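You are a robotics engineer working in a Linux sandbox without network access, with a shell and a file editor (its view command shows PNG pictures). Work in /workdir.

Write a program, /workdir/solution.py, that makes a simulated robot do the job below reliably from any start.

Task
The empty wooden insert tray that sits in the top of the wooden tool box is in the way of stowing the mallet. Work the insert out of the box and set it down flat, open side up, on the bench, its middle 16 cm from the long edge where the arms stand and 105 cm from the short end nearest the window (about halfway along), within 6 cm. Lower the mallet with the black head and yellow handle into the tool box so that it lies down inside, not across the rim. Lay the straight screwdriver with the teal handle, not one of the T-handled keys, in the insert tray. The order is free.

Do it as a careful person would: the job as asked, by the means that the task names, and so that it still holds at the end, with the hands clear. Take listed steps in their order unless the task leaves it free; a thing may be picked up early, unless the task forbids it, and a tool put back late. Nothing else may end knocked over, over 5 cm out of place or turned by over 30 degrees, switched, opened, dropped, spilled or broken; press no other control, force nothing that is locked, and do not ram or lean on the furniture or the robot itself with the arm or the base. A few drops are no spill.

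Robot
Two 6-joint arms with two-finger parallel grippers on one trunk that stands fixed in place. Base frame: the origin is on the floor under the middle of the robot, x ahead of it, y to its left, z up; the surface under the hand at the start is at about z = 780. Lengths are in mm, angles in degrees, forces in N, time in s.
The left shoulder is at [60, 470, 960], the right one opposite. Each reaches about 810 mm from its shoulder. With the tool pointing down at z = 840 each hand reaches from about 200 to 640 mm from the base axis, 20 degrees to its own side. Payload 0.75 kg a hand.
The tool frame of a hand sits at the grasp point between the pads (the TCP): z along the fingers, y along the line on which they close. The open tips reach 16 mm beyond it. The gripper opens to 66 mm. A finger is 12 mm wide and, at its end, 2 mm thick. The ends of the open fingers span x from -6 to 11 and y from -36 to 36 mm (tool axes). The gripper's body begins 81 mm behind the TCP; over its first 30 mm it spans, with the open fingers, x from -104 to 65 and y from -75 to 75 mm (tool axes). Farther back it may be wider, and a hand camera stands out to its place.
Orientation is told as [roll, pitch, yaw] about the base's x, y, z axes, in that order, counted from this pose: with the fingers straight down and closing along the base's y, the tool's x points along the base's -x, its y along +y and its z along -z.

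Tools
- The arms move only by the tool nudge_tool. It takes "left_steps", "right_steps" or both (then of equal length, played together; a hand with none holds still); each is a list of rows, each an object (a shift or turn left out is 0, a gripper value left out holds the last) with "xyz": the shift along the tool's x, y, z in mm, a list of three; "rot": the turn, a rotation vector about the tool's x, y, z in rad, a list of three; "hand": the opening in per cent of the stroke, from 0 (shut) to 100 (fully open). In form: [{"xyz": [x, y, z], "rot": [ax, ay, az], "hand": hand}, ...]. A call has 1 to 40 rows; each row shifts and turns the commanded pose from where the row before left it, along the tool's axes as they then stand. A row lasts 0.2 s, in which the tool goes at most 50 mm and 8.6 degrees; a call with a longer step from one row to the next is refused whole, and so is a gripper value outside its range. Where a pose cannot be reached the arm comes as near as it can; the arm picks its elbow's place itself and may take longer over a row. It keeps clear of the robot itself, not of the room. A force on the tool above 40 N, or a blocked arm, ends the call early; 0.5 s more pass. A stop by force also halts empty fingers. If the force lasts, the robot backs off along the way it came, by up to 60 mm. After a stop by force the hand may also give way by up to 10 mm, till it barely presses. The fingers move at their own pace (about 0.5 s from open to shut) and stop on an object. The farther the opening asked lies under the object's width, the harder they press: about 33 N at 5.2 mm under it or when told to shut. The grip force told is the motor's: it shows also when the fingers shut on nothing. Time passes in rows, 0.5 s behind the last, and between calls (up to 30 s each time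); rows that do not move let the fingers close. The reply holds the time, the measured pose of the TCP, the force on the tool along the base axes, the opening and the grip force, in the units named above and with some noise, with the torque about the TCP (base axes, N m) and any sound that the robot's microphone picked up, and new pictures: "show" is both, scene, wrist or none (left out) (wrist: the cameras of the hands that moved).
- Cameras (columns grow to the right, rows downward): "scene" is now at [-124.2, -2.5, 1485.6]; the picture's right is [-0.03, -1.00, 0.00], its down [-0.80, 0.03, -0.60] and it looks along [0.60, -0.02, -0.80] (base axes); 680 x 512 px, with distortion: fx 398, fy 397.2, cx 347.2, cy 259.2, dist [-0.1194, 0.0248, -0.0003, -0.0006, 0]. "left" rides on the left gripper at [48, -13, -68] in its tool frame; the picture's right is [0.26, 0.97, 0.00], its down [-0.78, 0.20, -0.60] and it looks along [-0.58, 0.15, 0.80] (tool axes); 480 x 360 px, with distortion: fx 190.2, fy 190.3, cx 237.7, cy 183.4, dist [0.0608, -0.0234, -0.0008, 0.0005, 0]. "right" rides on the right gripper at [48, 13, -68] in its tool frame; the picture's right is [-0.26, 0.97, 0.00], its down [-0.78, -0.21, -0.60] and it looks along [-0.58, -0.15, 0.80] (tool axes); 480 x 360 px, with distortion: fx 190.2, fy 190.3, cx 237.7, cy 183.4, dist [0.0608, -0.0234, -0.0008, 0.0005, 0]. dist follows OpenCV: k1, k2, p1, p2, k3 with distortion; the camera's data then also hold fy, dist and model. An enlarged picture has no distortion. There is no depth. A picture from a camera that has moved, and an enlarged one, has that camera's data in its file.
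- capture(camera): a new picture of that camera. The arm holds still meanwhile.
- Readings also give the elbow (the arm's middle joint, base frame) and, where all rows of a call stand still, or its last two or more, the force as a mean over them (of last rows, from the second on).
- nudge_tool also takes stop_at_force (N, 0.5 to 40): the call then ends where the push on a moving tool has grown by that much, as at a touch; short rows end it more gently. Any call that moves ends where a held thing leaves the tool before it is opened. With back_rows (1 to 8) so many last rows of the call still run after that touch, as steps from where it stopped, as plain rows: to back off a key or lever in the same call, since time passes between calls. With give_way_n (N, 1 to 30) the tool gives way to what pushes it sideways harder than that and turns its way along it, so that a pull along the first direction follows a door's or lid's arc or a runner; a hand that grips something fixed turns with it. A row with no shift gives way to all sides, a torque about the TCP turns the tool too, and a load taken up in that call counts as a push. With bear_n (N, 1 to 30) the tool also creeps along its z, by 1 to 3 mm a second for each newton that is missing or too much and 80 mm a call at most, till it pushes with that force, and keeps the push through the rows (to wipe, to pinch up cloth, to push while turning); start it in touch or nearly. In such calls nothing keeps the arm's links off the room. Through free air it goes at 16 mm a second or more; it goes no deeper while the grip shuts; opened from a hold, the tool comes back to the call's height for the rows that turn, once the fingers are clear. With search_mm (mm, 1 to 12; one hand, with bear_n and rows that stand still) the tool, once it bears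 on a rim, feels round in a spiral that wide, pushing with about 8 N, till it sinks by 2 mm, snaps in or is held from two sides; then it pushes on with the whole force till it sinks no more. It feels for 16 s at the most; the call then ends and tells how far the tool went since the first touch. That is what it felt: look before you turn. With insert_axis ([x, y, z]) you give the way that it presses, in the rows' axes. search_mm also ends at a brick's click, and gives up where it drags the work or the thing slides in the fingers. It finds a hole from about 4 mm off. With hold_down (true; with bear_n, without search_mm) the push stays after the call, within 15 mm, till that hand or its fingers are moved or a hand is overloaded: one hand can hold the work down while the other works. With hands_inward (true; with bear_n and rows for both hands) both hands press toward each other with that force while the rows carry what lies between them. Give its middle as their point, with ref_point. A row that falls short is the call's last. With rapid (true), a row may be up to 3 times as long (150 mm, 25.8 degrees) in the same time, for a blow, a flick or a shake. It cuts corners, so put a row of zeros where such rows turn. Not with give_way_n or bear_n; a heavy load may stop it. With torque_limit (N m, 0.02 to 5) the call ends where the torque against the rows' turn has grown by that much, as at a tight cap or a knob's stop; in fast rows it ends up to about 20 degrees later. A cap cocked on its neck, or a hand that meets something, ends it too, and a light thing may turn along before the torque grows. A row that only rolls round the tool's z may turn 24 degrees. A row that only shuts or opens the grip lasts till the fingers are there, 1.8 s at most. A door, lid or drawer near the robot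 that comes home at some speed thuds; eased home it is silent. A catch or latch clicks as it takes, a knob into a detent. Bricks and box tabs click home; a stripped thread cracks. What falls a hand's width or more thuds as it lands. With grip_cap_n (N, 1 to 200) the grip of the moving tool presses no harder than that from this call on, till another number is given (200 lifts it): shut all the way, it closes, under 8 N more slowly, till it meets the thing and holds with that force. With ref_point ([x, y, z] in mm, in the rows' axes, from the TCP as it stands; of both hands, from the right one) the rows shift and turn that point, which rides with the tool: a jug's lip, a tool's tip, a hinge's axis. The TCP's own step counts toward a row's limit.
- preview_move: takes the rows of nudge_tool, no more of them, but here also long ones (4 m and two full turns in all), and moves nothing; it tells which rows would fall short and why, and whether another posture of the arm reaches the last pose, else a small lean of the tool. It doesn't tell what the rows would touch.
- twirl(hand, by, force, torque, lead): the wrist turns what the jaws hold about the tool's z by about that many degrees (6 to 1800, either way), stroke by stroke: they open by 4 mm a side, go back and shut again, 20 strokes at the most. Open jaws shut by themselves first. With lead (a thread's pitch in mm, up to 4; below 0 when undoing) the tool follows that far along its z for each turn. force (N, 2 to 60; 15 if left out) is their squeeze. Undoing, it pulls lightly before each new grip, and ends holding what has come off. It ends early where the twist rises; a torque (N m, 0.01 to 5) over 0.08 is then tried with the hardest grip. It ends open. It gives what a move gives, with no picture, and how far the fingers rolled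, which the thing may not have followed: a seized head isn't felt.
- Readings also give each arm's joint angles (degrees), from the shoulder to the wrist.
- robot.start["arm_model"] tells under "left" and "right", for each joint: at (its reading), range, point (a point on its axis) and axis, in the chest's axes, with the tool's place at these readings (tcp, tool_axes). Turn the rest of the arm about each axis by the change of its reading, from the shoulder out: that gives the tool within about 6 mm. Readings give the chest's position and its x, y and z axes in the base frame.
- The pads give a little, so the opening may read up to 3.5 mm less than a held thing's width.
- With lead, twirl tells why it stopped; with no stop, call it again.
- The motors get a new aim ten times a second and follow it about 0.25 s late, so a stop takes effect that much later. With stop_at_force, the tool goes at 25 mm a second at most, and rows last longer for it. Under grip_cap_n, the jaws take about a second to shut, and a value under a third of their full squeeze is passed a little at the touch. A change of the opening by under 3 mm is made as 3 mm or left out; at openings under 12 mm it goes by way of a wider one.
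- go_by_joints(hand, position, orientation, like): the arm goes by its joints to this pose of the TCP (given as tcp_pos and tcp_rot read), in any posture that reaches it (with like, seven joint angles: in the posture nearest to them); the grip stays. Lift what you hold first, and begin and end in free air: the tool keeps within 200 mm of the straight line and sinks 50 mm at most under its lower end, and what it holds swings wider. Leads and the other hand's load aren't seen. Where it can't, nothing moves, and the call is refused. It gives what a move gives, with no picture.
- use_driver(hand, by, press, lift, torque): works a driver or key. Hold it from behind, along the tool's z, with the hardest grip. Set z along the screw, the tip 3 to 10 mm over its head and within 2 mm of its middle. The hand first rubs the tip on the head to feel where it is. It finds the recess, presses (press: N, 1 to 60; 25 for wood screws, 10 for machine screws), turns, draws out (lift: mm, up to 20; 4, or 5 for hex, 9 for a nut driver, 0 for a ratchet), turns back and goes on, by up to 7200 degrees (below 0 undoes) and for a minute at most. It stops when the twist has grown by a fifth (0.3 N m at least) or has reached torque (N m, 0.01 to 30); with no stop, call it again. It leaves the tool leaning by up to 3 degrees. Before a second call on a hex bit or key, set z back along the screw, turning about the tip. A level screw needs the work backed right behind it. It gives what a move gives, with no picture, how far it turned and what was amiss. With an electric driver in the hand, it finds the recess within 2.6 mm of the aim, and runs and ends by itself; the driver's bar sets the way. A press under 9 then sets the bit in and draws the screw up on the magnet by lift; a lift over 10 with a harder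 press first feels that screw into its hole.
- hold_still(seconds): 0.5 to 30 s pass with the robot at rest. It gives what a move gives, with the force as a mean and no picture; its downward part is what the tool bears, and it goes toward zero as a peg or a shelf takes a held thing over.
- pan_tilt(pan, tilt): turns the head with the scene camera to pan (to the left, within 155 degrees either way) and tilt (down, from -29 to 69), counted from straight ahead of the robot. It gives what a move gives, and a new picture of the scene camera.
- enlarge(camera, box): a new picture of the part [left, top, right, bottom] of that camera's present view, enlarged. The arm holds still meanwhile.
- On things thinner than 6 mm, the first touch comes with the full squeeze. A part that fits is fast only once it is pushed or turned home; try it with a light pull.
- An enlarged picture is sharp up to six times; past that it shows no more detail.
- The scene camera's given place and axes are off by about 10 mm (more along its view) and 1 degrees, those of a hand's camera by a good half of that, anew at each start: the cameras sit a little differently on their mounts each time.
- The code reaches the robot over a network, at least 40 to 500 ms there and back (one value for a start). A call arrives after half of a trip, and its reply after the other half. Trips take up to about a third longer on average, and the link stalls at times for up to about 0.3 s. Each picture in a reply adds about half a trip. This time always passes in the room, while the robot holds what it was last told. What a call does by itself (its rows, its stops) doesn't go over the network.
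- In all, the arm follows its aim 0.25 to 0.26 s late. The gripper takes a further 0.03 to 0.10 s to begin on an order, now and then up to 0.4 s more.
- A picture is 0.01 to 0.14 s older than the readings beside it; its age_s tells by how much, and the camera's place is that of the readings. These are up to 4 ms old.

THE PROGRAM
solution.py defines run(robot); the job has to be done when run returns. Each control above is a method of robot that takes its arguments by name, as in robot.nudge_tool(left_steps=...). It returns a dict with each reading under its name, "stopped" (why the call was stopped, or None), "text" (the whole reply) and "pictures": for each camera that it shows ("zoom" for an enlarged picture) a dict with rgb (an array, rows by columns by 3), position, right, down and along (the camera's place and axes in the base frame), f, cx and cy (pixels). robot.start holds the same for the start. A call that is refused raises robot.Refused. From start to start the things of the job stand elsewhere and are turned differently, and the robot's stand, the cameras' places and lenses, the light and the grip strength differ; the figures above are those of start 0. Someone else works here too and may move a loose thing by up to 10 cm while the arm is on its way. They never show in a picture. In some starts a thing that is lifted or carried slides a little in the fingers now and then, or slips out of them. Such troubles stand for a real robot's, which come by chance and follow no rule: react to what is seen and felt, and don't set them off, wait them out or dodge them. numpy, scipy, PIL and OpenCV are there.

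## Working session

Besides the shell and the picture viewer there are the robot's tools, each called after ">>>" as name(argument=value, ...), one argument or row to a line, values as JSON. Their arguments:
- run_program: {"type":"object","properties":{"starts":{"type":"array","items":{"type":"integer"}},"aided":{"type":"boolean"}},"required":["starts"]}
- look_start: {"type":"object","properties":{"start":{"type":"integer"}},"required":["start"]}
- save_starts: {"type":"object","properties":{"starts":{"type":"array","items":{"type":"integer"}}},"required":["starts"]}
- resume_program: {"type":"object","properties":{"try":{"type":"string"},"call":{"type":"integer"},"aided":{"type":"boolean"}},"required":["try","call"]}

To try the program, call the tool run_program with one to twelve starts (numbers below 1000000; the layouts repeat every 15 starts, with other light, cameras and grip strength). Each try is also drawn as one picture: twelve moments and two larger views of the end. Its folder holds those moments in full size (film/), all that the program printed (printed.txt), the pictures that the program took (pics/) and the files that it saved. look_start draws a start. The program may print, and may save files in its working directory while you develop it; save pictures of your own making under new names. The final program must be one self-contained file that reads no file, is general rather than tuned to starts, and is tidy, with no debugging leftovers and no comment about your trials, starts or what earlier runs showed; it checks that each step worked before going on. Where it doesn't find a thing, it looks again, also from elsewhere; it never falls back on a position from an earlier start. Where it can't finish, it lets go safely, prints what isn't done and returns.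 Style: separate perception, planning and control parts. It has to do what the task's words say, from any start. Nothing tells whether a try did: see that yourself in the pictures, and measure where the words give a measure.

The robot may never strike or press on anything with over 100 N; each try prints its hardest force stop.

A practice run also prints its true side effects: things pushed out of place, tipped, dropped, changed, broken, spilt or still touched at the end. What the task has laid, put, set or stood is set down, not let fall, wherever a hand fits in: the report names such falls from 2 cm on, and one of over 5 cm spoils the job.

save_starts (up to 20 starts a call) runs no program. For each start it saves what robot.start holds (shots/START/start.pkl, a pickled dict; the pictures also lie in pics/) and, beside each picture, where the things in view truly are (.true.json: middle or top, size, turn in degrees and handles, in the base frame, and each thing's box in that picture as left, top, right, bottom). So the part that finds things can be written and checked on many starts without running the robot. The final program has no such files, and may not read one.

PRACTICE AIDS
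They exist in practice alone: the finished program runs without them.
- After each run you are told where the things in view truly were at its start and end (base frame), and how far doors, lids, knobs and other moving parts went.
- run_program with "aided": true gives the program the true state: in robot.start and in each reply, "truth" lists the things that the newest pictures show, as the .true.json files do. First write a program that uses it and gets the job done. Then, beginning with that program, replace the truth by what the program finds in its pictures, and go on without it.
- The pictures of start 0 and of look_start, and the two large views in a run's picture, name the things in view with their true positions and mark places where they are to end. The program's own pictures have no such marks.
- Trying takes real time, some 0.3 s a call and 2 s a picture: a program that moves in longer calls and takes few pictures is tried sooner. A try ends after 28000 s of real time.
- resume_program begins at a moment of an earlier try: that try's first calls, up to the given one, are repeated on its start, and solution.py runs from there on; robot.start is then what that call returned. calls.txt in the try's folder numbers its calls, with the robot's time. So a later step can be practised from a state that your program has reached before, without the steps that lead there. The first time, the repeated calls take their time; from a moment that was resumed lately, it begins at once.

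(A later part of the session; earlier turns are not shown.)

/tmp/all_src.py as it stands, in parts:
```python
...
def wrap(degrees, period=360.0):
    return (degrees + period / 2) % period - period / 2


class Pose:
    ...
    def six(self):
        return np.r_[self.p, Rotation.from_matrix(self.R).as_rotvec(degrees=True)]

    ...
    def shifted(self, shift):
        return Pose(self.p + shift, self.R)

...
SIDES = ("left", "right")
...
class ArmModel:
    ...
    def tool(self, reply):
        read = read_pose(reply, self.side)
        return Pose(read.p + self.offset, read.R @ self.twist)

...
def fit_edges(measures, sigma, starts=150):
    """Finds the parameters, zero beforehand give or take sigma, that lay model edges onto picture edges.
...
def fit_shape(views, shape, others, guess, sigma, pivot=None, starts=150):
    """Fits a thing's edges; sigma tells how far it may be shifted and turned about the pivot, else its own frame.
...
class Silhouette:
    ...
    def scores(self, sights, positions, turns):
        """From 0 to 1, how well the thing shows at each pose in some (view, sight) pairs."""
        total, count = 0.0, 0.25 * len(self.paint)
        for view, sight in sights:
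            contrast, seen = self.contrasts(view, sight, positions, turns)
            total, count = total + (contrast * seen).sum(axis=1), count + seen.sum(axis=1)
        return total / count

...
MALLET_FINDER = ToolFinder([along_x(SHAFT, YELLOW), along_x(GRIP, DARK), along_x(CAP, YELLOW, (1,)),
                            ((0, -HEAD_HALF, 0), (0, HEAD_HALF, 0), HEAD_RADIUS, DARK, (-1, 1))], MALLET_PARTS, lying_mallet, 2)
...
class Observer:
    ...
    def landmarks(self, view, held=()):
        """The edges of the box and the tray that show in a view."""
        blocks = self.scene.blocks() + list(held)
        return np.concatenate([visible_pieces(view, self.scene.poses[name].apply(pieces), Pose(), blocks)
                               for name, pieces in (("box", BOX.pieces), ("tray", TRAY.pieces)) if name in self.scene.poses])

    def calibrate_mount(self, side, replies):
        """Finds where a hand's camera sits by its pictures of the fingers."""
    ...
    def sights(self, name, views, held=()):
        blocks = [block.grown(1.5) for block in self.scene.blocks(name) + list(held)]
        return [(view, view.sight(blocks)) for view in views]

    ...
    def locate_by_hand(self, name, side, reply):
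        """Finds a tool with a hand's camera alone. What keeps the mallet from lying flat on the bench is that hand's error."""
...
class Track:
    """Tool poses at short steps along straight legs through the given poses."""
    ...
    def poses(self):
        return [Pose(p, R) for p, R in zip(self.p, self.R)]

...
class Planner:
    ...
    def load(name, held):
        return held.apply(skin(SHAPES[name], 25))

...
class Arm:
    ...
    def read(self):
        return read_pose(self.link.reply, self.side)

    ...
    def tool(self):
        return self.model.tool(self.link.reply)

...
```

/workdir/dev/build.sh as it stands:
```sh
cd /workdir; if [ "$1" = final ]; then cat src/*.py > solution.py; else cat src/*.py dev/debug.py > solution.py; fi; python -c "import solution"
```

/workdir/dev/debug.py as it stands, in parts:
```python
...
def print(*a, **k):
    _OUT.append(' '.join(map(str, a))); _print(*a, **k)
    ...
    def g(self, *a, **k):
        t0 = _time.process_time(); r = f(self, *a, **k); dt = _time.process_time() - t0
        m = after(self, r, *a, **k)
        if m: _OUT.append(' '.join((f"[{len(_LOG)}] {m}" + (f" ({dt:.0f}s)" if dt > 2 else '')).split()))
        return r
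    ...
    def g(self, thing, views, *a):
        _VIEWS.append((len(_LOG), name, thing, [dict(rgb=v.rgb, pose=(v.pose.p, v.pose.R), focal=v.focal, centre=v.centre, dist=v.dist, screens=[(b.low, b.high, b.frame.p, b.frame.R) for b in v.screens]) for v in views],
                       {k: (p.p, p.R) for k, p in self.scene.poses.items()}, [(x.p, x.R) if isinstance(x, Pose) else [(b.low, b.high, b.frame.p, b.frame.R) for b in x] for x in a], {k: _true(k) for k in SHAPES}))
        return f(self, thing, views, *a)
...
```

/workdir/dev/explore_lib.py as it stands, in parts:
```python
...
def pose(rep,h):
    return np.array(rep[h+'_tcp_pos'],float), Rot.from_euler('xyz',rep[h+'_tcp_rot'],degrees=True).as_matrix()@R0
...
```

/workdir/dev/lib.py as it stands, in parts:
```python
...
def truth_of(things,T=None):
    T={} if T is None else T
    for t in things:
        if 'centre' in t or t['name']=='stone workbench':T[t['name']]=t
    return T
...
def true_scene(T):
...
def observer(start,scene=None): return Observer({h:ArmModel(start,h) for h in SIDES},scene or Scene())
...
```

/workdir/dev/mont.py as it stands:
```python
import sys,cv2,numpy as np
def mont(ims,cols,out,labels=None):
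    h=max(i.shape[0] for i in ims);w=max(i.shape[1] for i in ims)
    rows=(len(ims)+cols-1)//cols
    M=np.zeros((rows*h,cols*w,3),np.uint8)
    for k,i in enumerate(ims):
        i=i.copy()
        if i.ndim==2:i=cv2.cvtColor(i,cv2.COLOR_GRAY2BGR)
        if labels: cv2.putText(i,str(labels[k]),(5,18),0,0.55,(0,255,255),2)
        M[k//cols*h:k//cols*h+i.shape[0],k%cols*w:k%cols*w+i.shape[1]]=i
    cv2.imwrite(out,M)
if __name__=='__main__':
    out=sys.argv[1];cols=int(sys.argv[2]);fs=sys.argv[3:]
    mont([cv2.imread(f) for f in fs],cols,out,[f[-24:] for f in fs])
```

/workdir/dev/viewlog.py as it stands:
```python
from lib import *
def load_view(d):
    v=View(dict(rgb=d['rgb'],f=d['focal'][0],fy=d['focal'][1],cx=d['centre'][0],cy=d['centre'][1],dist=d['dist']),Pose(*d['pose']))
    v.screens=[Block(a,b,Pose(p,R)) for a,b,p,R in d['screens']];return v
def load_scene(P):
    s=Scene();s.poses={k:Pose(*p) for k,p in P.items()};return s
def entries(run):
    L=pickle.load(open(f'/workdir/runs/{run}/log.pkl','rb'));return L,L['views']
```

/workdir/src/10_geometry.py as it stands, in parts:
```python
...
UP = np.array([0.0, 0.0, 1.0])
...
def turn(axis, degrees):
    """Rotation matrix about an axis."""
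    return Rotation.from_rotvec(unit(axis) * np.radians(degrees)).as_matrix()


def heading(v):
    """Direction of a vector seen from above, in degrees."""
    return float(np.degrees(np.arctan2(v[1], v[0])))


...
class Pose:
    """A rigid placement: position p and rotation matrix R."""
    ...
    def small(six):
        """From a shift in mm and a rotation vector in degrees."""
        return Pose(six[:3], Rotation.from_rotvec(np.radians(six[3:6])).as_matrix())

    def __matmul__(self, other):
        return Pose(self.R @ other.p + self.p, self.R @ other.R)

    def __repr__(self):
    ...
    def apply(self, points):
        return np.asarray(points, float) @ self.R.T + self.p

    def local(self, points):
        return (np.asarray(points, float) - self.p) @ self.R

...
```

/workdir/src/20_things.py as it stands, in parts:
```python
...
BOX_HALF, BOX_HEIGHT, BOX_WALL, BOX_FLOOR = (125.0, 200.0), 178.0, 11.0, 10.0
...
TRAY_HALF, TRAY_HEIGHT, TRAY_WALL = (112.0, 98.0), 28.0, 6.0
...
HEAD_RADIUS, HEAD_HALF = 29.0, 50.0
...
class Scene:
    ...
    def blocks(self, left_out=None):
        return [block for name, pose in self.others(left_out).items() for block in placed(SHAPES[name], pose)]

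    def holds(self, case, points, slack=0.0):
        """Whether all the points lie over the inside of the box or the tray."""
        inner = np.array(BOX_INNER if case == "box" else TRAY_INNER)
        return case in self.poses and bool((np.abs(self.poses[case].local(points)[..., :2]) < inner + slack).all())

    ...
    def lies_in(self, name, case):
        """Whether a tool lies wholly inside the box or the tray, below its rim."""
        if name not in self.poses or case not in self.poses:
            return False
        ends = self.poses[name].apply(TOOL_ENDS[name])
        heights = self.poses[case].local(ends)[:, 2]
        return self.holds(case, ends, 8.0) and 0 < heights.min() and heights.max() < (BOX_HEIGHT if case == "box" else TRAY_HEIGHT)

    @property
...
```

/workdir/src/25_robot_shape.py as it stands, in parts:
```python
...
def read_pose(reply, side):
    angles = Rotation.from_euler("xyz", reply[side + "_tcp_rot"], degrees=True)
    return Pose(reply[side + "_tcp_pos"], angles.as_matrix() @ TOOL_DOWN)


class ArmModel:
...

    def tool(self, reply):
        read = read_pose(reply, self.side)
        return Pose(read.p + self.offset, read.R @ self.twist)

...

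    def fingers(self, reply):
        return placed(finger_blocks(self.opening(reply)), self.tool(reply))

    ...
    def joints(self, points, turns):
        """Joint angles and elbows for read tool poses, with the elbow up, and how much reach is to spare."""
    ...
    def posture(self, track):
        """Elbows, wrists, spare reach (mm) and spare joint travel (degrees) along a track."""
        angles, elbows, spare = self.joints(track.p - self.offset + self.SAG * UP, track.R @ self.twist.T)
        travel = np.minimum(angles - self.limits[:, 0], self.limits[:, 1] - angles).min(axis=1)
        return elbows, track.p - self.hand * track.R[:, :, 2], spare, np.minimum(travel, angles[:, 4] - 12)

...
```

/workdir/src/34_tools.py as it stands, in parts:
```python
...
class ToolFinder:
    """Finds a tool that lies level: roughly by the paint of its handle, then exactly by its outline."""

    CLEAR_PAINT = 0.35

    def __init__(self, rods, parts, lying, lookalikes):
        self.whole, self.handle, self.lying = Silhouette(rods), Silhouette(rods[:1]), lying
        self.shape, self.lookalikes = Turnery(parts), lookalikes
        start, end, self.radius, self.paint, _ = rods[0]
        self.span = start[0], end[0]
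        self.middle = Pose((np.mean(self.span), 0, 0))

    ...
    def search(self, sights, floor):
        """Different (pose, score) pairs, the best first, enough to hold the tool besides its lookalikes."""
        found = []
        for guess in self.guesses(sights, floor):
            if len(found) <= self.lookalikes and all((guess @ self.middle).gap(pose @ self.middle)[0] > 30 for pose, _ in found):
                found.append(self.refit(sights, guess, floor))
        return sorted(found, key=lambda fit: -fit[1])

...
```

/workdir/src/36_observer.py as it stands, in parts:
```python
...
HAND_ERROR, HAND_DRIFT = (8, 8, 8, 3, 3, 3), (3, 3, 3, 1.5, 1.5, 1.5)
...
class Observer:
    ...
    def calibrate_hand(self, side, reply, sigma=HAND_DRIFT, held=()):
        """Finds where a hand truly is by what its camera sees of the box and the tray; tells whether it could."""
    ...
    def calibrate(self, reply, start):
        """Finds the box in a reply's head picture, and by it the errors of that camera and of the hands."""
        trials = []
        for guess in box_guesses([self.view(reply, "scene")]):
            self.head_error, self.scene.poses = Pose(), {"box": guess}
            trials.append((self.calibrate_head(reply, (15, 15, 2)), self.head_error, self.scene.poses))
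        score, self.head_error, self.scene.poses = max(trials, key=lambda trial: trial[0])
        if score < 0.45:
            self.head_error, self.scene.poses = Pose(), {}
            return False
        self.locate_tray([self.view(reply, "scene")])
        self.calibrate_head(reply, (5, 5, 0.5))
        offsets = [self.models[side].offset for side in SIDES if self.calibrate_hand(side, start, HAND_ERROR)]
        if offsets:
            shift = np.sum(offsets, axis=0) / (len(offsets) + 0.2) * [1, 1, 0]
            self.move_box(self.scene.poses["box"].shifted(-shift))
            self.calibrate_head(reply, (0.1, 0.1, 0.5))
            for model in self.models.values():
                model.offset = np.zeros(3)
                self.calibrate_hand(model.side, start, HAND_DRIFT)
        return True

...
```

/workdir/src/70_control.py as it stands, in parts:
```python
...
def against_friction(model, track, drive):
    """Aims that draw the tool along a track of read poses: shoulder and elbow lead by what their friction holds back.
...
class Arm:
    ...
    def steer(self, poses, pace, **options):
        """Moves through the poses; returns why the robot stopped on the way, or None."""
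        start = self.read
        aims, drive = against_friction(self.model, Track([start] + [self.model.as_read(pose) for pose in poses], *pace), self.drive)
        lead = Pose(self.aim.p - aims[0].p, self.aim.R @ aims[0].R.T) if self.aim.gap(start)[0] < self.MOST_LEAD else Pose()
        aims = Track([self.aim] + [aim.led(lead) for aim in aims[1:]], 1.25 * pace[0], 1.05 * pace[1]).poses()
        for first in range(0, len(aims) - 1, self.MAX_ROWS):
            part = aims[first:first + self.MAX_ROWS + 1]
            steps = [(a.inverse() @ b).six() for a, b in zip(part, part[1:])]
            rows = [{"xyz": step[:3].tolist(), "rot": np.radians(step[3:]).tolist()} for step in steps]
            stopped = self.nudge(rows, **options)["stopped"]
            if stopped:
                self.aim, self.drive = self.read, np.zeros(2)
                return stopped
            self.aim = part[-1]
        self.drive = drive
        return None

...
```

View /workdir/view/a.png

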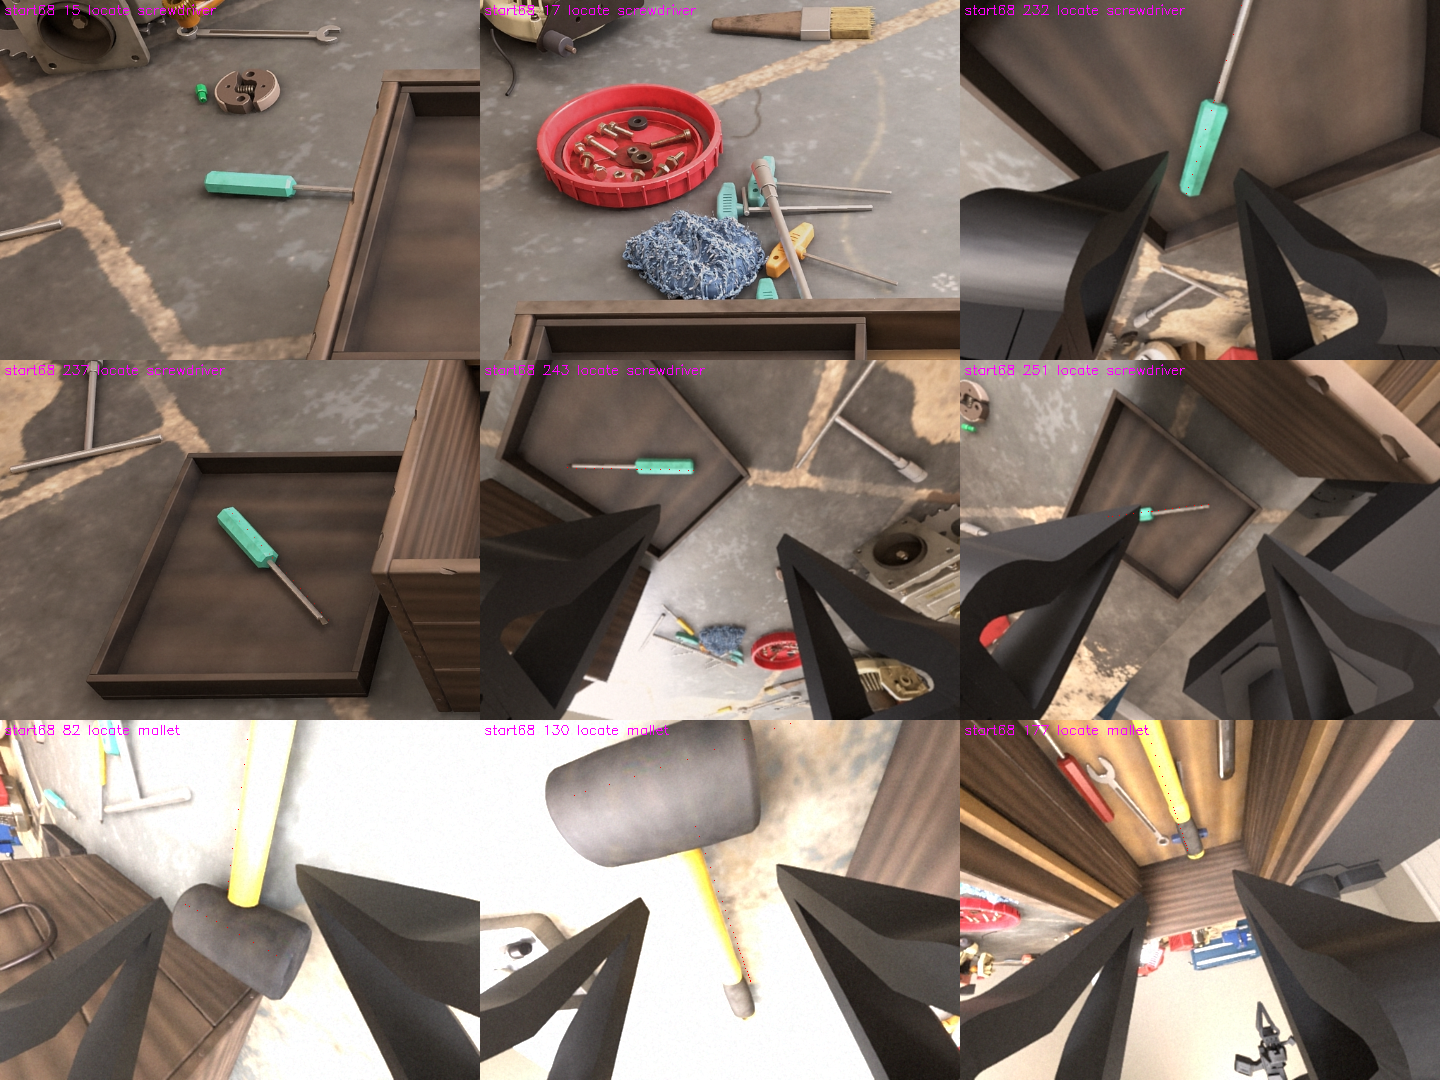

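```bash
cd /workdir && cat > /tmp/q.py <<'E'
import sys;sys.path.insert(0,'/workdir/dev')
from viewlog import *
L,V=entries('019_start68')
print([(e[0],float('%.0e'%abs(np.linalg.det(e[4]['box'][1])-1))) for e in V if e[2]=='box'][::3])
E
python /tmp/q.py
python - <<'E'
p='/workdir/src/10_geometry.py';s=open(p).read()
s=s.replace('''        return Pose(self.R @ other.p + self.p, self.R @ other.R)
''','''        R = self.R @ other.R
        return Pose(self.R @ other.p + self.p, 1.5 * R - 0.5 * R @ R.T @ R)  # keeps rounding errors from growing
''')
open(p,'w').write(s)
E
cat > dev/t41.py <<'E'
from lib import *
out={}
for r in sys.argv[1:]:
    L=pickle.load(open(f'runs/{r}/log.pkl','rb'));T=truth_of(L['start']['truth']);O=observer(L['start'])
    for side in SIDES:
        reps=[rep for c,k,rep in L['log'][:10] if side in rep.get('pictures',{}) and side+'_steps' in k]
        O.calibrate_mount(side,reps)
    for i,rep in enumerate([L['start']]+[x[2] for x in L['log']]):
        truth_of(rep.get('truth') or [],T)
        if 'left_tcp_pos' not in rep: continue
        for side in SIDES:
            if side not in rep.get('pictures',{}) : continue
            s=true_scene(T);O.scene=s;M=O.models[side];M.offset,M.twist=np.zeros(3),np.eye(3)
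            if T['tool tray']['tilt']>0 or (T['tool tray']['centre'][2]>800 and abs(T['tool tray']['centre'][2]-942)>1): s.poses.pop('tray')
            for k in ('mallet','screwdriver'): 
                if k in s.poses and rep[side+'_grasp_force']>5: s.poses.pop(k)
            view=O.view(rep,side);tool=M.tool(rep);pieces=O.landmarks(view)
            if len(pieces)<20: continue
            x,score,cov=fit_edges([(view,lambda x:(tool@Pose.small(x)@M.camera).local(pieces))],(8,8,8,4,4,4),800)
            if score<.6: continue
            true=tool@Pose.small(x);way=heading(tool.apply((0,0,-M.hand))-M.shoulder);A=turn(UP,way).T
            J=np.array(rep[side+'_joint angles'])
            out.setdefault((r,side),[]).append((i,J,tool,true,rep[side+'_grasp_force']))
            print(r[4:],side[0],i,np.round(J[[0,1,3,4,5,6]]).astype(int),'g',int(rep[side+'_grasp_force']>5),'toolrot',x[3:],'armrot',A@tool.R@x[3:],'armpos',A@(true.p-tool.p),'sd',np.round(np.sqrt(np.diag(cov))[:3].max()),round(score,2))
pickle.dump({k:[(i,J,(a.p,a.R),(b.p,b.R),g) for i,J,a,b,g in v] for k,v in out.items()},open(f'/tmp/hand_{sys.argv[1]}.pkl','wb'))
E
(python dev/t41.py 019_start68 018_start46 015_start45 > /tmp/a.txt & python dev/t41.py 019_start61 015_start49 015_start47 015_start50 > /tmp/b.txt; wait; cat /tmp/a.txt /tmp/b.txt | sort -s -k1,2 | tr -s ' ' | grep -v " g 0 XX" | head -90)
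```

```text
[(13, 0.0), (34, 8e-15), (58, 2e-13), (74, 6e-12), (84, 2e-10), (111, 4e-09), (132, 1e-07), (155, 3e-06), (187, 9e-05), (210, 0.002), (224, 0.06), (243, 8e-16), (255, 2e-14)]
start45 l 0 [ 50 8 63 0 109 50] g 0 toolrot [-0.4 1.3 2.9] armrot [-0.8 1.1 -2.9] armpos [-1.9 2.5 2.7] sd 2.0 0.89
start45 l 37 [53 22 70 -1 87 55] g 0 toolrot [-0.7 1.4 2.7] armrot [-0.7 1.4 -2.7] armpos [-2. 1. 3.7] sd 3.0 0.78
start45 l 145 [ 22 37 74 2 79 113] g 0 toolrot [-1.1 1.6 2. ] armrot [-2.2 0.3 -1.6] armpos [0.1 3.7 4.7] sd 1.0 0.84
start45 l 156 [ 26 12 116 7 59 160] g 1 toolrot [-0.9 -1.2 2. ] armrot [-0.8 1.1 -2. ] armpos [ 1. -1. 1.4] sd 1.0 0.86
start45 l 162 [ 25 10 120 11 51 156] g 0 toolrot [-0.8 -0.8 1.8] armrot [-0.5 0.7 -1.9] armpos [ 0.8 -0.5 1. ] sd 1.0 0.85
start45 r 0 [ 60 20 46 0 115 60] g 0 toolrot [-2.3 1.2 -0.2] armrot [ 2.2 -1.3 0.2] armpos [1. 6.3 3.4] sd 1.0 0.81
start45 r 19 [ 72 25 71 -31 79 77] g 0 toolrot [-1.2 2.6 1.6] armrot [ 3. -1. -0.9] armpos [-1. 3.4 -2.6] sd 5.0 0.83
start45 r 76 [ 47 14 76 15 79 133] g 1 toolrot [0.6 2.8 1.8] armrot [ 2.7 -1.1 -1.6] armpos [1.2 5.2 6.6] sd 3.0 0.65
start45 r 78 [ 50 21 67 8 91 134] g 1 toolrot [0.9 2.6 1.1] armrot [ 2.6 -1. -1.2] armpos [1.6 5.9 5. ] sd 4.0 0.62
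start45 r 123 [ 54 33 54 21 78 -42] g 1 toolrot [-0.7 -3.8 1.9] armrot [ 3.5 -1.8 -1.9] armpos [-1. 1. 7.] sd 3.0 0.71
start45 r 137 [ 53 35 52 23 79 -43] g 0 toolrot [-0.6 -3.6 1.9] armrot [ 3.4 -1.5 -1.9] armpos [0.2 1.3 7.7] sd 4.0 0.72
start46 l 0 [ 60 14 54 0 112 60] g 0 toolrot [-3.9 -1.5 -0.3] armrot [3.2 2.6 0.3] armpos [-0.6 5.3 -0. ] sd 1.0 0.85
start46 l 36 [51 21 72 -4 80 50] g 0 toolrot [-4.1 -1.5 1.6] armrot [ 3.9 2.3 -0.9] armpos [-1.6 2.8 -0.3] sd 3.0 0.73
start46 l 161 [ 16 11 119 30 56 42] g 1 toolrot [-5.3 -0.6 2.4] armrot [ 3.1 2.9 -4. ] armpos [-0.3 2.1 0.5] sd 3.0 0.87
start46 l 169 [ 16 13 119 31 51 40] g 0 toolrot [-4.2 -0.6 2.6] armrot [ 2.6 2. -3.6] armpos [-3.1 -0.1 -2.7] sd 1.0 0.75
start46 r 0 [ 60 23 41 0 117 60] g 0 toolrot [1.5 0.8 0.3] armrot [-0.1 1.7 -0.3] armpos [-1.8 -4.6 3.9] sd 1.0 0.88
start46 r 18 [ 66 28 67 -29 73 70] g 0 toolrot [1.2 0.3 0.1] armrot [-0.1 1. -0.7] armpos [-3.3 -4. 1.8] sd 4.0 0.85
start46 r 140 [ 46 19 75 12 74 -44] g 0 toolrot [-0.9 0.8 0.1] armrot [0.1 1.2 0.2] armpos [-2.9 -3.7 1.2] sd 4.0 0.78
start47 l 0 [ 50 7 65 0 109 50] g 0 toolrot [1.2 1.5 3.9] armrot [-2. 0. -3.8] armpos [-1.5 -1.4 3.7] sd 1.0 0.84
start47 l 33 [45 21 72 -2 88 49] g 0 toolrot [0.9 2.1 2.8] armrot [-2.2 0.8 -2.7] armpos [-1. -3.2 4.8] sd 3.0 0.73
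start47 l 50 [43 20 74 -2 87 47] g 0 toolrot [1.2 1.5 2.9] armrot [-1.9 0.2 -2.9] armpos [-1.5 -2.3 3.3] sd 3.0 0.75
start47 l 129 [ 26 7 134 -61 26 101] g 1 toolrot [-0.7 1. 0.5] armrot [-0.1 1.3 -0.1] armpos [-8.1 0.4 0.6] sd 2.0 0.72
start47 l 131 [ 29 8 130 -54 35 106] g 1 toolrot [-1.1 1.6 0.9] armrot [-0.7 2. -0.3] armpos [-6.3 -0.8 0.5] sd 4.0 0.78
start47 l 133 [ 31 10 126 -49 44 116] g 1 toolrot [-2. 1.3 1. ] armrot [-0.9 2.5 0.2] armpos [-6.3 -7.3 2. ] sd 5.0 0.87
start47 l 139 [ 31 11 126 -48 43 117] g 0 toolrot [-1.3 1.8 1.5] armrot [-1.4 2.2 -0.8] armpos [-5.7 -7.1 2.6] sd 5.0 0.78
start47 r 0 [ 61 28 32 0 120 61] g 0 toolrot [ 1.3 -2.2 1.1] armrot [-2.6 0.1 -1.1] armpos [4. 2.6 0.3] sd 1.0 0.81
start47 r 17 [ 76 34 60 -37 81 -101] g 0 toolrot [-0.5 2.5 -0.8] armrot [-2.6 0.3 0.5] armpos [5.3 4.2 2.9] sd 1.0 0.78
start49 l 0 [ 50 10 61 0 110 50] g 0 toolrot [-1.4 -2. 0.7] armrot [ 2.4 -0.2 -0.8] armpos [ 2.9 -1.5 2.5] sd 1.0 0.86
start49 l 34 [42 22 70 -5 82 43] g 0 toolrot [-1.6 -2.1 1.4] armrot [ 2.8 -0.4 -1.2] armpos [ 1.7 -2.4 2.3] sd 3.0 0.73
start49 l 97 [45 -5 99 0 67 2] g 0 toolrot [-2.5 -1.2 1.9] armrot [ 3. -1.1 -1. ] armpos [ 0.9 -2.3 3.6] sd 1.0 0.78
start49 l 111 [ 18 17 108 -9 46 158] g 1 toolrot [ 1.3 -0.6 2.1] armrot [ 1.8 0.1 -1.8] armpos [-0. -2.8 4. ] sd 3.0 0.85
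start49 l 117 [ 16 18 109 -6 46 157] g 0 toolrot [ 0.7 -0.1 3. ] armrot [ 1.1 0. -2.9] armpos [ 1. -2.1 2.1] sd 1.0 0.83
start49 r 0 [ 61 25 38 0 118 60] g 0 toolrot [ 2.2 1.4 -3.4] armrot [0.2 2.6 3.4] armpos [-1. -4.7 3.2] sd 2.0 0.87
start49 r 18 [ 70 37 55 -34 76 77] g 0 toolrot [ 2.1 -0.7 -3.2] armrot [-1.8 3.2 1.3] armpos [-4.2 -9.5 -5.8] sd 1.0 0.74
start49 r 71 [ 43 34 45 20 82 -42] g 1 toolrot [-0.7 0.7 -2.9] armrot [-0.9 -0. 2.9] armpos [-0.7 -3.3 0.4] sd 4.0 0.61
start49 r 86 [ 45 29 67 -1 66 144] g 0 toolrot [ 1.9 -1.1 -3. ] armrot [-0.1 2.1 3.1] armpos [-3.3 -4.7 0.1] sd 3.0 0.85
start50 l 0 [ 50 8 63 0 109 50] g 0 toolrot [-1.4 -0.5 -1.7] armrot [1.3 0.8 1.7] armpos [0.9 2. 1.3] sd 3.0 0.88
start50 l 37 [53 21 72 1 88 52] g 0 toolrot [-1.6 -0.4 -1.5] armrot [1.3 1.1 1.5] armpos [1.3 0.1 2.2] sd 3.0 0.76
start50 r 0 [ 60 18 49 0 114 60] g 0 toolrot [ 1.5 -1.8 -1.8] armrot [-2.3 0.4 1.9] armpos [4.3 0.9 1.9] sd 1.0 0.74
start50 r 19 [ 66 24 68 -16 80 69] g 0 toolrot [ 0.6 -1.9 -3.5] armrot [-2.4 0.8 3.1] armpos [2.6 1.3 2.9] sd 4.0 0.7
start61 l 0 [ 60 18 49 0 114 60] g 0 toolrot [-4.3 -1.3 -1.2] armrot [3.3 3.1 1.1] armpos [-0.5 4.8 -0.3] sd 1.0 0.86
start61 l 36 [51 20 74 -4 79 50] g 0 toolrot [-4.6 -1.2 0.8] armrot [ 4. 2.7 -0.1] armpos [-1.4 2.2 -0.3] sd 3.0 0.81
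start61 l 127 [15 41 70 21 61 99] g 0 toolrot [-1.2 -3.7 2.7] armrot [ 3.6 1.5 -2.7] armpos [-3.3 -4.4 -2. ] sd 2.0 0.77
start61 l 144 [ 17 16 114 25 61 48] g 1 toolrot [-4.3 -1.4 1.8] armrot [ 2.8 2.3 -3.2] armpos [-1.9 4.1 3.3] sd 3.0 0.85
start61 l 151 [ 18 16 114 26 58 49] g 0 toolrot [-5.1 -1. 1.6] armrot [ 2.9 3.2 -3.3] armpos [-2. 2. -1.8] sd 1.0 0.82
start61 r 0 [ 60 14 55 0 112 60] g 0 toolrot [2. 0.1 0.1] armrot [-0.9 1.8 -0.1] armpos [-1.5 -4.7 4.5] sd 1.0 0.86
start61 r 18 [ 66 28 68 -28 72 71] g 0 toolrot [ 1.7 -0.1 -0.1] armrot [-0.7 1.4 -0.8] armpos [-2.9 -4.7 2.9] sd 4.0 0.81
start61 r 120 [ 40 17 80 25 71 -56] g 0 toolrot [-0.6 -0.2 0.2] armrot [0.5 0.4 0. ] armpos [-3. -3.6 1.2] sd 4.0 0.75
start68 l 0 [ 49 -4 78 0 106 49] g 0 toolrot [-1.2 -0.7 -4. ] armrot [1.4 0.4 4. ] armpos [1.5 0.1 2.8] sd 1.0 0.82
start68 l 20 [ 16 28 66 -1 88 -63] g 0 toolrot [-1.6 1. -3.3] armrot [ 1.8 -1. 3.2] armpos [ 1.9 -0.9 1.1] sd 6.0 0.79
start68 l 58 [43 19 76 1 84 40] g 0 toolrot [-1.5 -0.7 -3.8] armrot [1.6 0.5 3.8] armpos [ 0.5 -1.5 2.4] sd 3.0 0.68
start68 l 210 [ 16 29 64 1 89 -63] g 0 toolrot [-1.6 2.2 -3.6] armrot [ 2.8 -0.4 3.5] armpos [ 2.2 -4.4 1. ] sd 2.0 0.76
start68 l 232 [ 10 15 115 1 52 51] g 0 toolrot [-0.3 -1.1 -2.5] armrot [ 1.1 -0.4 2.4] armpos [-1.6 -0.2 2.4] sd 1.0 0.73
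start68 l 243 [ 1 10 93 0 78 -62] g 0 toolrot [-1. 1.3 -3.4] armrot [ 1.6 -0.3 3.4] armpos [ 2.6 -0.4 1.8] sd 2.0 0.77
start68 l 251 [ 33 -18 128 -3 52 141] g 0 toolrot [ 0.7 -0.3 -2.8] armrot [-0.2 -0.3 2.8] armpos [-1.3 -2.2 1.7] sd 2.0 0.79
start68 r 0 [ 61 35 20 0 122 61] g 0 toolrot [ 2.4 3.5 -1.3] armrot [1.9 3.8 1.4] armpos [-10.1 -10.9 4.9] sd 1.0 0.73
start68 r 24 [ 72 39 53 -36 76 77] g 0 toolrot [3.1 1.3 0.6] armrot [ 0.7 2.4 -2.4] armpos [-17.6 -0.7 -4.1] sd 4.0 0.72
start68 r 40 [ 72 36 56 -36 74 75] g 0 toolrot [3.6 2.9 1.2] armrot [ 2. 3. -3.1] armpos [-14.2 -11.1 -4.9] sd 3.0 0.7
start68 r 82 [ 20 52 55 40 54 157] g 0 toolrot [ 3.7 -0.7 0.9] armrot [3.6 0.9 1.2] armpos [-2.4 -7.1 6.3] sd 4.0 0.81
start68 r 90 [ 21 51 57 36 51 160] g 0 toolrot [3.4 0.2 0.7] armrot [ 3.4 -0.1 0.9] armpos [-5.9 -6.4 5.7] sd 6.0 0.85
start68 r 177 [ 44 19 80 27 61 -58] g 0 toolrot [-3.1 -1.3 1.3] armrot [3.1 1.7 0.7] armpos [-5.9 -6.9 4.3] sd 3.0 0.74
start68 r 247 [ 16 24 69 2 84 -140] g 0 toolrot [ 0.4 -5.3 0.7] armrot [ 3.8 3.8 -0.5] armpos [-1.8 -6.1 3.8] sd 4.0 0.77
start68 r 258 [59 6 82 4 94 59] g 0 toolrot [1.8 3.8 0.2] armrot [ 2.3 3.6 -0.1] armpos [-8.4 -3.2 15.1] sd 1.0 0.71
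```

```bash
cd /workdir && python - <<'E'
p='src/25_robot_shape.py';s=open(p).read()
a=s.index("    def tool(self, reply):");b=s.index("    def fingers(self")
s=s[:a]+'''    def facing(self, points, turns):
        """For tool poses, the turn about the vertical that takes the base's x into the plane of the arm."""
        x, y, _ = (points - self.hand * turns[..., 2] - self.shoulder).T
        return Rotation.from_rotvec(np.multiply.outer(np.arctan2(y, x), UP)).as_matrix()

    def tool(self, reply):
        read = read_pose(reply, self.side)
        facing = self.facing(read.p, read.R)
        return Pose(read.p + facing @ self.offset, facing @ self.twist @ facing.T @ read.R)

    def opening(self, reply):
        return reply[self.side + "_gripper_width"]

    def as_read(self, points, turns):
        facing = self.facing(points, turns)
        return points - facing @ self.offset, facing @ self.twist.T @ facing.swapaxes(-1, -2) @ turns

    def correct(self, reply, tool):
        """Takes note that the tool truly had this pose at those readings. Such errors turn with the arm's plane."""
        read = read_pose(reply, self.side)
        facing = self.facing(read.p, read.R)
        self.offset, self.twist = (tool.p - read.p) @ facing, facing.T @ tool.R @ read.R.T @ facing

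'''+s[b:]
s=s.replace("self.joints(track.p - self.offset + self.SAG * UP, track.R @ self.twist.T)","self.joints(*self.as_read(track.p + self.SAG * UP, track.R))")
open(p,'w').write(s)
p='src/70_control.py';s=open(p).read()
s=s.replace('''        aims, drive = against_friction(self.model, Track([start] + [self.model.as_read(pose) for pose in poses], *pace), self.drive)
''','''        track = Track([start] + [Pose(*self.model.as_read(pose.p, pose.R)) for pose in poses], *pace)
        aims, drive = against_friction(self.model, track, self.drive)
''')
open(p,'w').write(s)
p='src/36_observer.py';s=open(p).read()
s=s.replace('''        offsets = [self.models[side].offset for side in SIDES if self.calibrate_hand(side, start, HAND_ERROR)]
''','''        offsets = [self.models[side].tool(start).p - read_pose(start, side).p
                   for side in SIDES if self.calibrate_hand(side, start, HAND_ERROR)]
''')
open(p,'w').write(s)
E
grep -n "offset\b\|twist" src/*.py | grep -v "^src/25\|^src/30\|^src/34\|^src/60"
```

```text
src/36_observer.py:95:                model.offset = np.zeros(3)
```

```bash
cd /workdir && python - <<'E'
p='src/20_things.py';s=open(p).read()
s=s.replace('''        return self.holds(case, ends, 8.0) and 0 < heights.min() and heights.max() < (BOX_HEIGHT if case == "box" else TRAY_HEIGHT)
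''','''        rim, slack = (BOX_HEIGHT - HEAD_RADIUS, 35.0) if case == "box" else (TRAY_HEIGHT, 4.0)
        return self.holds(case, ends, slack) and 0 < heights.min() and heights.max() < rim
''')
open(p,'w').write(s)
E
cat > dev/t42.py <<'E'
# by-hand mallet replay
from lib import *
for r in sys.argv[1:]:
    L=pickle.load(open(f'runs/{r}/log.pkl','rb'));T=truth_of(L['start']['truth']);O=observer(L['start']);side='right';M=O.models[side]
    O.calibrate_mount(side,[rep for c,k,rep in L['log'][:10] if side in rep.get('pictures',{}) and side+'_steps' in k])
    O.scene=true_scene(T);O.calibrate_hand(side,L['start'],HAND_ERROR);base=M.offset,M.twist
    for i,rep in enumerate([L['start']]+[x[2] for x in L['log']]):
        truth_of(rep.get('truth') or [],T)
        if 'left_tcp_pos' not in rep or side not in rep.get('pictures',{}) or rep['right_grasp_force']>5 or read_pose(rep,side).p[2]>900: continue
        s=true_scene(T);O.scene=s;true=s.poses['mallet'];s.poses['mallet']=true.shifted((6,8,0));M.offset,M.twist=base
        view=O.view(rep,side);tool=M.tool(rep);sights=O.sights('mallet',[view])
        p,e=fit_shape([view],MALLET_FINDER.shape,s.blocks('mallet'),s.poses['mallet'],HAND_ERROR,Pose(tool.p),200)
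        paint=MALLET_FINDER.whole.scores(sights,p.p[None],p.R[None])[0]
        ok=O.locate_by_hand('mallet',side,rep);m=s.poses['mallet']
        print(r[4:],i,ok,'edges %.2f paint %.2f'%(e or 0,paint),'err',m.apply((54,0,0))-true.apply((54,0,0)),round(wrap(m.yaw-true.yaw),1),'hand',M.offset-base[0],Pose(R=M.twist@base[1].T).six()[3:])
E
python dev/t42.py 019_start68 019_start61 018_start46 015_start45 015_start49 015_start50
```

```text
start68 82 False edges 0.81 paint 0.18 err [6. 8. 0.] 0.0 hand [0. 0. 0.] [0. 0. 0.]
start68 90 True edges 0.82 paint 0.23 err [ -8.7 -11.2   0. ] -1.5 hand [-0.   0.  -1.4] [-0.1  1.1  0. ]
start68 111 True edges 0.76 paint 0.34 err [-6.8 -1.1  0. ] 4.9 hand [ -0.   -0.  -11.6] [-0.1  3.3  0. ]
start68 130 True edges 0.64 paint 0.26 err [-3.8 -9.1  0. ] 2.9 hand [ 0.  -0.  -3.4] [-1.5  0.1  0.1]
start68 138 True edges 0.65 paint 0.27 err [-4.  -8.8  0. ] 2.8 hand [-0.  -0.  -3.3] [-1.1  0.1  0.1]
start61 62 True edges 0.78 paint 0.52 err [ 0.3 -6.3  0. ] -0.6 hand [ 0.  -0.  -5.2] [-1.1  1.4  0. ]
start61 64 True edges 0.88 paint 0.49 err [ 0.5 -5.5  0. ] -0.5 hand [ 0.  -0.  -3.3] [-0.6  0.7  0. ]
start61 87 True edges 0.85 paint 0.45 err [ 1.9 -5.   0. ] -0.1 hand [-0.   0.  -3.9] [-1.9 -1.9  0.2]
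start46 63 True edges 0.95 paint 0.46 err [-0.2 -6.3  0. ] -0.9 hand [ 0.  -0.  -5.1] [-1.7  0.1  0.1]
start46 103 True edges 0.90 paint 0.47 err [-2.2 -3.2  0. ] -0.1 hand [-0.   0.  -1.8] [ 1.1 -1.1  0.1]
start46 110 True edges 0.87 paint 0.45 err [-0.7 -2.   0. ] 0.2 hand [ 0.  -0.  -3.2] [ 1.2 -1.   0.1]
start45 65 True edges 0.92 paint 0.47 err [ 0.1 10.7  0. ] 2.5 hand [0. 0. 0.] [ 2.2 -1.   0.1]
start45 102 True edges 0.93 paint 0.46 err [-0.3 11.1  0. ] 3.3 hand [-0.  -0.   0.7] [ 2.1 -0.7  0.1]
start45 105 True edges 0.92 paint 0.48 err [-0.7 12.6  0. ] 3.4 hand [0.  0.  0.1] [ 2.2 -1.1  0.1]
start49 61 True edges 0.86 paint 0.41 err [ 0.4 -2.6  0. ] 1.6 hand [-0.  -0.  -3.9] [-2.   0.6  0.1]
start50 64 True edges 0.80 paint 0.52 err [ 9.5 -2.5  0. ] -1.1 hand [ 0. -0. -3.] [ 0.2 -3.3  0. ]
start50 66 True edges 0.84 paint 0.48 err [ 7.9 -2.9  0. ] -1.2 hand [0.  0.  0.8] [ 0.6 -2.1  0.1]
```

```bash
cd /workdir && sed -i 's/CLEAR_PAINT = 0.35/CLEAR_PAINT = 0.28/' src/34_tools.py && cat > dev/brief.py <<'E'
import re,sys,glob
def nums(s): return [float(x) for x in re.findall(r'-?\d+\.?\d*',s)]
for pat in sys.argv[1:]:
  for d in sorted(glob.glob(f'/workdir/runs/{pat}*')):
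    out=[]
    for l in open(d+'/dbg.txt'):
        l=l.strip();m=re.match(r'\[(\d+)\] (\w+)',l)
        if not m:
            if l!='Done.': out.append('\n   !! '+l[:110])
            continue
        n,k=m.groups();g=lambda key:nums(l.split(key)[1].split(']')[0])
        if k=='pick': out.append(f"\n  {n} {l.split()[2]} {l.split()[3]} {l.split()[4]} {re.search(r't[0-9]+',l.split(']')[-1]).group(0)}")
        elif k=='feel': out.append(f"f{float(l.split()[2]):.0f}")
        elif k=='STOP': out.append('!40N' if 'limit' in l else '!left' if 'left the' in l else 's' if 'changed' in l else '!'+l[:60])
        elif k=='jaws': out.append('w'+l.split()[4])
        elif k in('locate','byhand') and 'False' in l: out.append('no-'+l.split()[2][:3]+('H' if k=='byhand' else ''))
        elif k=='viewpoint' and ' l ' in l: out.append('VIEW')
        elif k=='held':
            if 'tray' in l: v=g('tray');out.append(f"h({max(map(abs,v[:3])):.0f},{max(map(abs,v[3:])):.0f}°)")
            else: out.append(f"h({' '.join('%.0f'%x for x in nums(l.split(']')[1]))};{max(map(abs,g(' d '))):.0f}°)")
        elif k.startswith('move'):
            o=g(' off ')
            if max(map(abs,o))>17: out.append(f"off{max(map(abs,o)):.0f}@{n}")
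        if 'ERR' in l and 'False' not in l:
            e=nums(l.split('ERR')[1])
            if max(map(abs,e[:3]))>17 : out.append(f"ERR{l.split()[2][:3]}@{n}{[round(x) for x in e[:3]]}".replace(' ',''))
    print(d.split('/')[-1],' '.join(out))
E
python dev/brief.py 019_start61; sh dev/build.sh
```

```text
019_start61 
  15 r tray_pulls 0.12 t30 f3 w5.5 f0 
  33 l tray_picks 0.21 t10 f2 w5.8 h(1,1°) h(6,2°) f-5 
  57 r mallet_picks 0.94 t15 
  57 r mallet_pulls 0.31 t18 
  62 r mallet_pulls 0.15 t8 s f1 w19.1 f-1 
  83 r mallet_picks 0.05 t5 f1 w19.1 h(58 -0 -7;1°) h(58 -0 -7;0°) s s f-5 s s f5 no-mal 
  124 l driver_picks 0.07 t20 s s f6 w15.9 h(10 -0 10;0°) h(10 -0 10;0°) s f-0 no-mal
```

>>> run_program(
  starts=[62,63,65,83],
  aided=true,
)

```text
start 62: the program ran to its end; ended at 338 s after 146 calls; force stops 0; side effects: none; picture: runs/020_start62/film.png
truly, at the start (base frame, mm): tool tray middle [390.0, 119.0, 942.0], turned -90.0 degrees; stone workbench top [850.0, 390.0, 780.0], turned -90.0 degrees; rubber mallet middle [598.0, -301.0, 809.0], turned -2.0 degrees; wooden tool box middle [397.0, 30.0, 869.0], turned -90.0 degrees; teal screwdriver middle [646.0, 316.0, 789.0], turned 168.0 degrees; tool tray top [390.0, 119.0, 934.0], turned -90.0 degrees; adjustable spanner middle [309.0, -35.0, 798.0], turned -89.0 degrees; 13 mm spanner middle [444.0, 84.0, 794.0], turned -78.0 degrees; long red screwdriver middle [485.0, -28.0, 800.0], turned -91.0 degrees; spark plug middle [558.0, -508.0, 791.0], turned -78.0 degrees
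truly, at the end (base frame, mm): tool tray middle [394.0, 380.0, 794.0], turned -89.0 degrees; stone workbench top [850.0, 390.0, 780.0], turned -90.0 degrees; rubber mallet middle [394.0, 31.0, 826.0], turned -88.0 degrees; wooden tool box middle [397.0, 30.0, 869.0], turned -90.0 degrees; teal screwdriver middle [406.0, 383.0, 795.0], turned -150.0 degrees; tool tray top [394.0, 380.0, 786.0], turned -89.0 degrees; clutch rotor middle [475.0, 775.0, 840.0], turned to -0.0 degrees (shut 0.0, open 360.0); primer bulb middle [445.0, 838.0, 873.0], slid to -0.0 (shut 0.0, open 6.0)
truly, parts that move: clutch rotor turns from 0 (shut) to 360 (open) degrees: -0 at the start, -0 to -0 on the way, -0 at the end; primer bulb slides from 0 (shut) to 6 (open) mm: -0 at the start, -0 to -0 on the way, -0 at the end; clutch drum turns from 0 (shut) to 360 (open) degrees: 0 at the start, 0 to 0 on the way, 0 at the end; clutch rotor turns from 0 (shut) to 360 (open) degrees: -0 at the start, -0 to -0 on the way, -0 at the end; clutch rotor turns from 0 (shut) to 360 (open) degrees: 0 at the start, 0 to 0 on the way, 0 at the end
Done.

start 63: the program ran to its end; ended at 299 s after 136 calls; force stops 0; side effects: none; picture: runs/020_start63/film.png
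truly, at the start (base frame, mm): tool tray middle [340.0, 69.0, 942.0], turned -90.0 degrees; stone workbench top [800.0, 340.0, 780.0], turned -90.0 degrees; rubber mallet middle [561.0, -301.0, 809.0], turned -177.0 degrees; wooden tool box middle [347.0, -20.0, 869.0], turned -90.0 degrees; teal screwdriver middle [621.0, 245.0, 789.0], turned -6.0 degrees; tool tray top [340.0, 69.0, 934.0], turned -90.0 degrees; adjustable spanner middle [259.0, -85.0, 798.0], turned -89.0 degrees; long T-handle hex key middle [324.0, 50.0, 795.0], turned -96.0 degrees; 13 mm spanner middle [394.0, 34.0, 794.0], turned -78.0 degrees; long red screwdriver middle [435.0, -78.0, 800.0], turned -91.0 degrees
truly, at the end (base frame, mm): tool tray middle [344.0, 324.0, 794.0], turned -90.0 degrees; stone workbench top [800.0, 340.0, 780.0], turned -90.0 degrees; rubber mallet middle [349.0, -25.0, 826.0], turned -90.0 degrees; wooden tool box middle [347.0, -20.0, 869.0], turned -90.0 degrees; teal screwdriver middle [341.0, 320.0, 795.0], turned 15.0 degrees; tool tray top [344.0, 324.0, 786.0], turned -90.0 degrees; clutch rotor middle [425.0, 725.0, 840.0], turned to -0.0 degrees (shut 0.0, open 360.0); primer bulb middle [395.0, 788.0, 873.0], slid to -0.0 (shut 0.0, open 6.0); stripped engine middle [451.0, 747.0, 844.0], turned -90.0 degrees; spark plug middle [508.0, -558.0, 791.0], turned -78.0 degrees; choke lever middle [437.0, 821.0, 893.0], turned to 0.0 degrees (shut 0.0, open 60.0); spark plug middle [547.0, -568.0, 790.0], turned -107.0 degrees; short T-spanner middle [544.0, 560.0, 786.0], turned 18.0 degrees; steel parts tray middle [540.0, -590.0, 791.0], turned -86.0 degrees
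truly, parts that move: clutch rotor turns from 0 (shut) to 360 (open) degrees: -0 at the start, -0 to -0 on the way, -0 at the end; primer bulb slides from 0 (shut) to 6 (open) mm: -0 at the start, -0 to -0 on the way, -0 at the end; choke lever turns from 0 (shut) to 60 (open) degrees: 0 at the start, 0 to 0 on the way, 0 at the end; clutch drum turns from 0 (shut) to 360 (open) degrees: 0 at the start, 0 to 0 on the way, 0 at the end; clutch rotor turns from 0 (shut) to 360 (open) degrees: -0 at the start, -0 to -0 on the way, -0 at the end; clutch rotor turns from 0 (shut) to 360 (open) degrees: 0 at the start, 0 to 0 on the way, 0 at the end
Done.

start 65: the program ran to its end; ended at 268 s after 123 calls; force stops 0; side effects: none; picture: runs/020_start65/film.png
truly, at the start (base frame, mm): tool tray middle [333.0, 65.0, 942.0], turned -90.0 degrees; stone workbench top [800.0, 340.0, 780.0], turned -90.0 degrees; rubber mallet middle [575.0, -387.0, 809.0], turned -12.0 degrees; wooden tool box middle [340.0, -24.0, 869.0], turned -90.0 degrees; teal screwdriver middle [529.0, 300.0, 789.0], turned -115.0 degrees; tool tray top [333.0, 65.0, 934.0], turned -90.0 degrees; adjustable spanner middle [252.0, -89.0, 798.0], turned -89.0 degrees; long red screwdriver middle [428.0, -82.0, 800.0], turned -91.0 degrees; 13 mm spanner middle [387.0, 30.0, 794.0], turned -78.0 degrees
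truly, at the end (base frame, mm): tool tray middle [338.0, 324.0, 794.0], turned -90.0 degrees; stone workbench top [800.0, 340.0, 780.0], turned -90.0 degrees; rubber mallet middle [336.0, -24.0, 826.0], turned -89.0 degrees; wooden tool box middle [340.0, -24.0, 869.0], turned -90.0 degrees; teal screwdriver middle [339.0, 317.0, 795.0], turned -135.0 degrees; tool tray top [338.0, 324.0, 786.0], turned -90.0 degrees; clutch rotor middle [425.0, 725.0, 840.0], turned to -0.0 degrees (shut 0.0, open 360.0); primer bulb middle [395.0, 788.0, 873.0], slid to -0.0 (shut 0.0, open 6.0); stripped engine middle [451.0, 747.0, 844.0], turned -90.0 degrees; choke lever middle [437.0, 821.0, 893.0], turned to 0.0 degrees (shut 0.0, open 60.0); spark plug middle [508.0, -558.0, 791.0], turned -78.0 degrees; short T-spanner middle [544.0, 560.0, 786.0], turned 18.0 degrees; spark plug middle [547.0, -568.0, 790.0], turned -107.0 degrees; steel parts tray middle [540.0, -590.0, 791.0], turned -86.0 degrees
truly, parts that move: clutch rotor turns from 0 (shut) to 360 (open) degrees: -0 at the start, -0 to -0 on the way, -0 at the end; primer bulb slides from 0 (shut) to 6 (open) mm: -0 at the start, -0 to -0 on the way, -0 at the end; choke lever turns from 0 (shut) to 60 (open) degrees: 0 at the start, 0 to 0 on the way, 0 at the end; clutch drum turns from 0 (shut) to 360 (open) degrees: 0 at the start, 0 to 0 on the way, 0 at the end
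Done.

start 83: the program ran to its end; ended at 383 s after 182 calls; force stops 0; side effects: none; picture: runs/020_start83/film.png
truly, at the start (base frame, mm): tool tray middle [390.0, 119.0, 942.0], turned -90.0 degrees; stone workbench top [850.0, 390.0, 780.0], turned -90.0 degrees; rubber mallet middle [706.0, -123.0, 809.0], turned -173.0 degrees; wooden tool box middle [397.0, 30.0, 869.0], turned -90.0 degrees; teal screwdriver middle [575.0, 345.0, 789.0], turned -95.0 degrees; tool tray top [390.0, 119.0, 934.0], turned -90.0 degrees; adjustable spanner middle [309.0, -35.0, 798.0], turned -89.0 degrees; long T-handle hex key middle [374.0, 100.0, 795.0], turned -96.0 degrees; long red screwdriver middle [485.0, -28.0, 800.0], turned -91.0 degrees; 13 mm spanner middle [444.0, 84.0, 794.0], turned -78.0 degrees
truly, at the end (base frame, mm): tool tray middle [378.0, 376.0, 794.0], turned -90.0 degrees; stone workbench top [850.0, 390.0, 780.0], turned -90.0 degrees; rubber mallet middle [402.0, 25.0, 826.0], turned -89.0 degrees; wooden tool box middle [397.0, 30.0, 869.0], turned -90.0 degrees; teal screwdriver middle [379.0, 370.0, 795.0], turned -136.0 degrees; tool tray top [378.0, 376.0, 786.0], turned -90.0 degrees; spark plug middle [558.0, -508.0, 791.0], turned -78.0 degrees; clutch rotor middle [475.0, 775.0, 840.0], turned to -0.0 degrees (shut 0.0, open 360.0); primer bulb middle [445.0, 838.0, 873.0], slid to -0.0 (shut 0.0, open 6.0)
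truly, parts that move: clutch rotor turns from 0 (shut) to 360 (open) degrees: -0 at the start, -0 to -0 on the way, -0 at the end; primer bulb slides from 0 (shut) to 6 (open) mm: -0 at the start, -0 to -0 on the way, -0 at the end; clutch drum turns from 0 (shut) to 360 (open) degrees: 0 at the start, 0 to 0 on the way, 0 at the end; choke lever turns from 0 (shut) to 60 (open) degrees: 0 at the start, 0 to 0 on the way, 0 at the end
Done.
```

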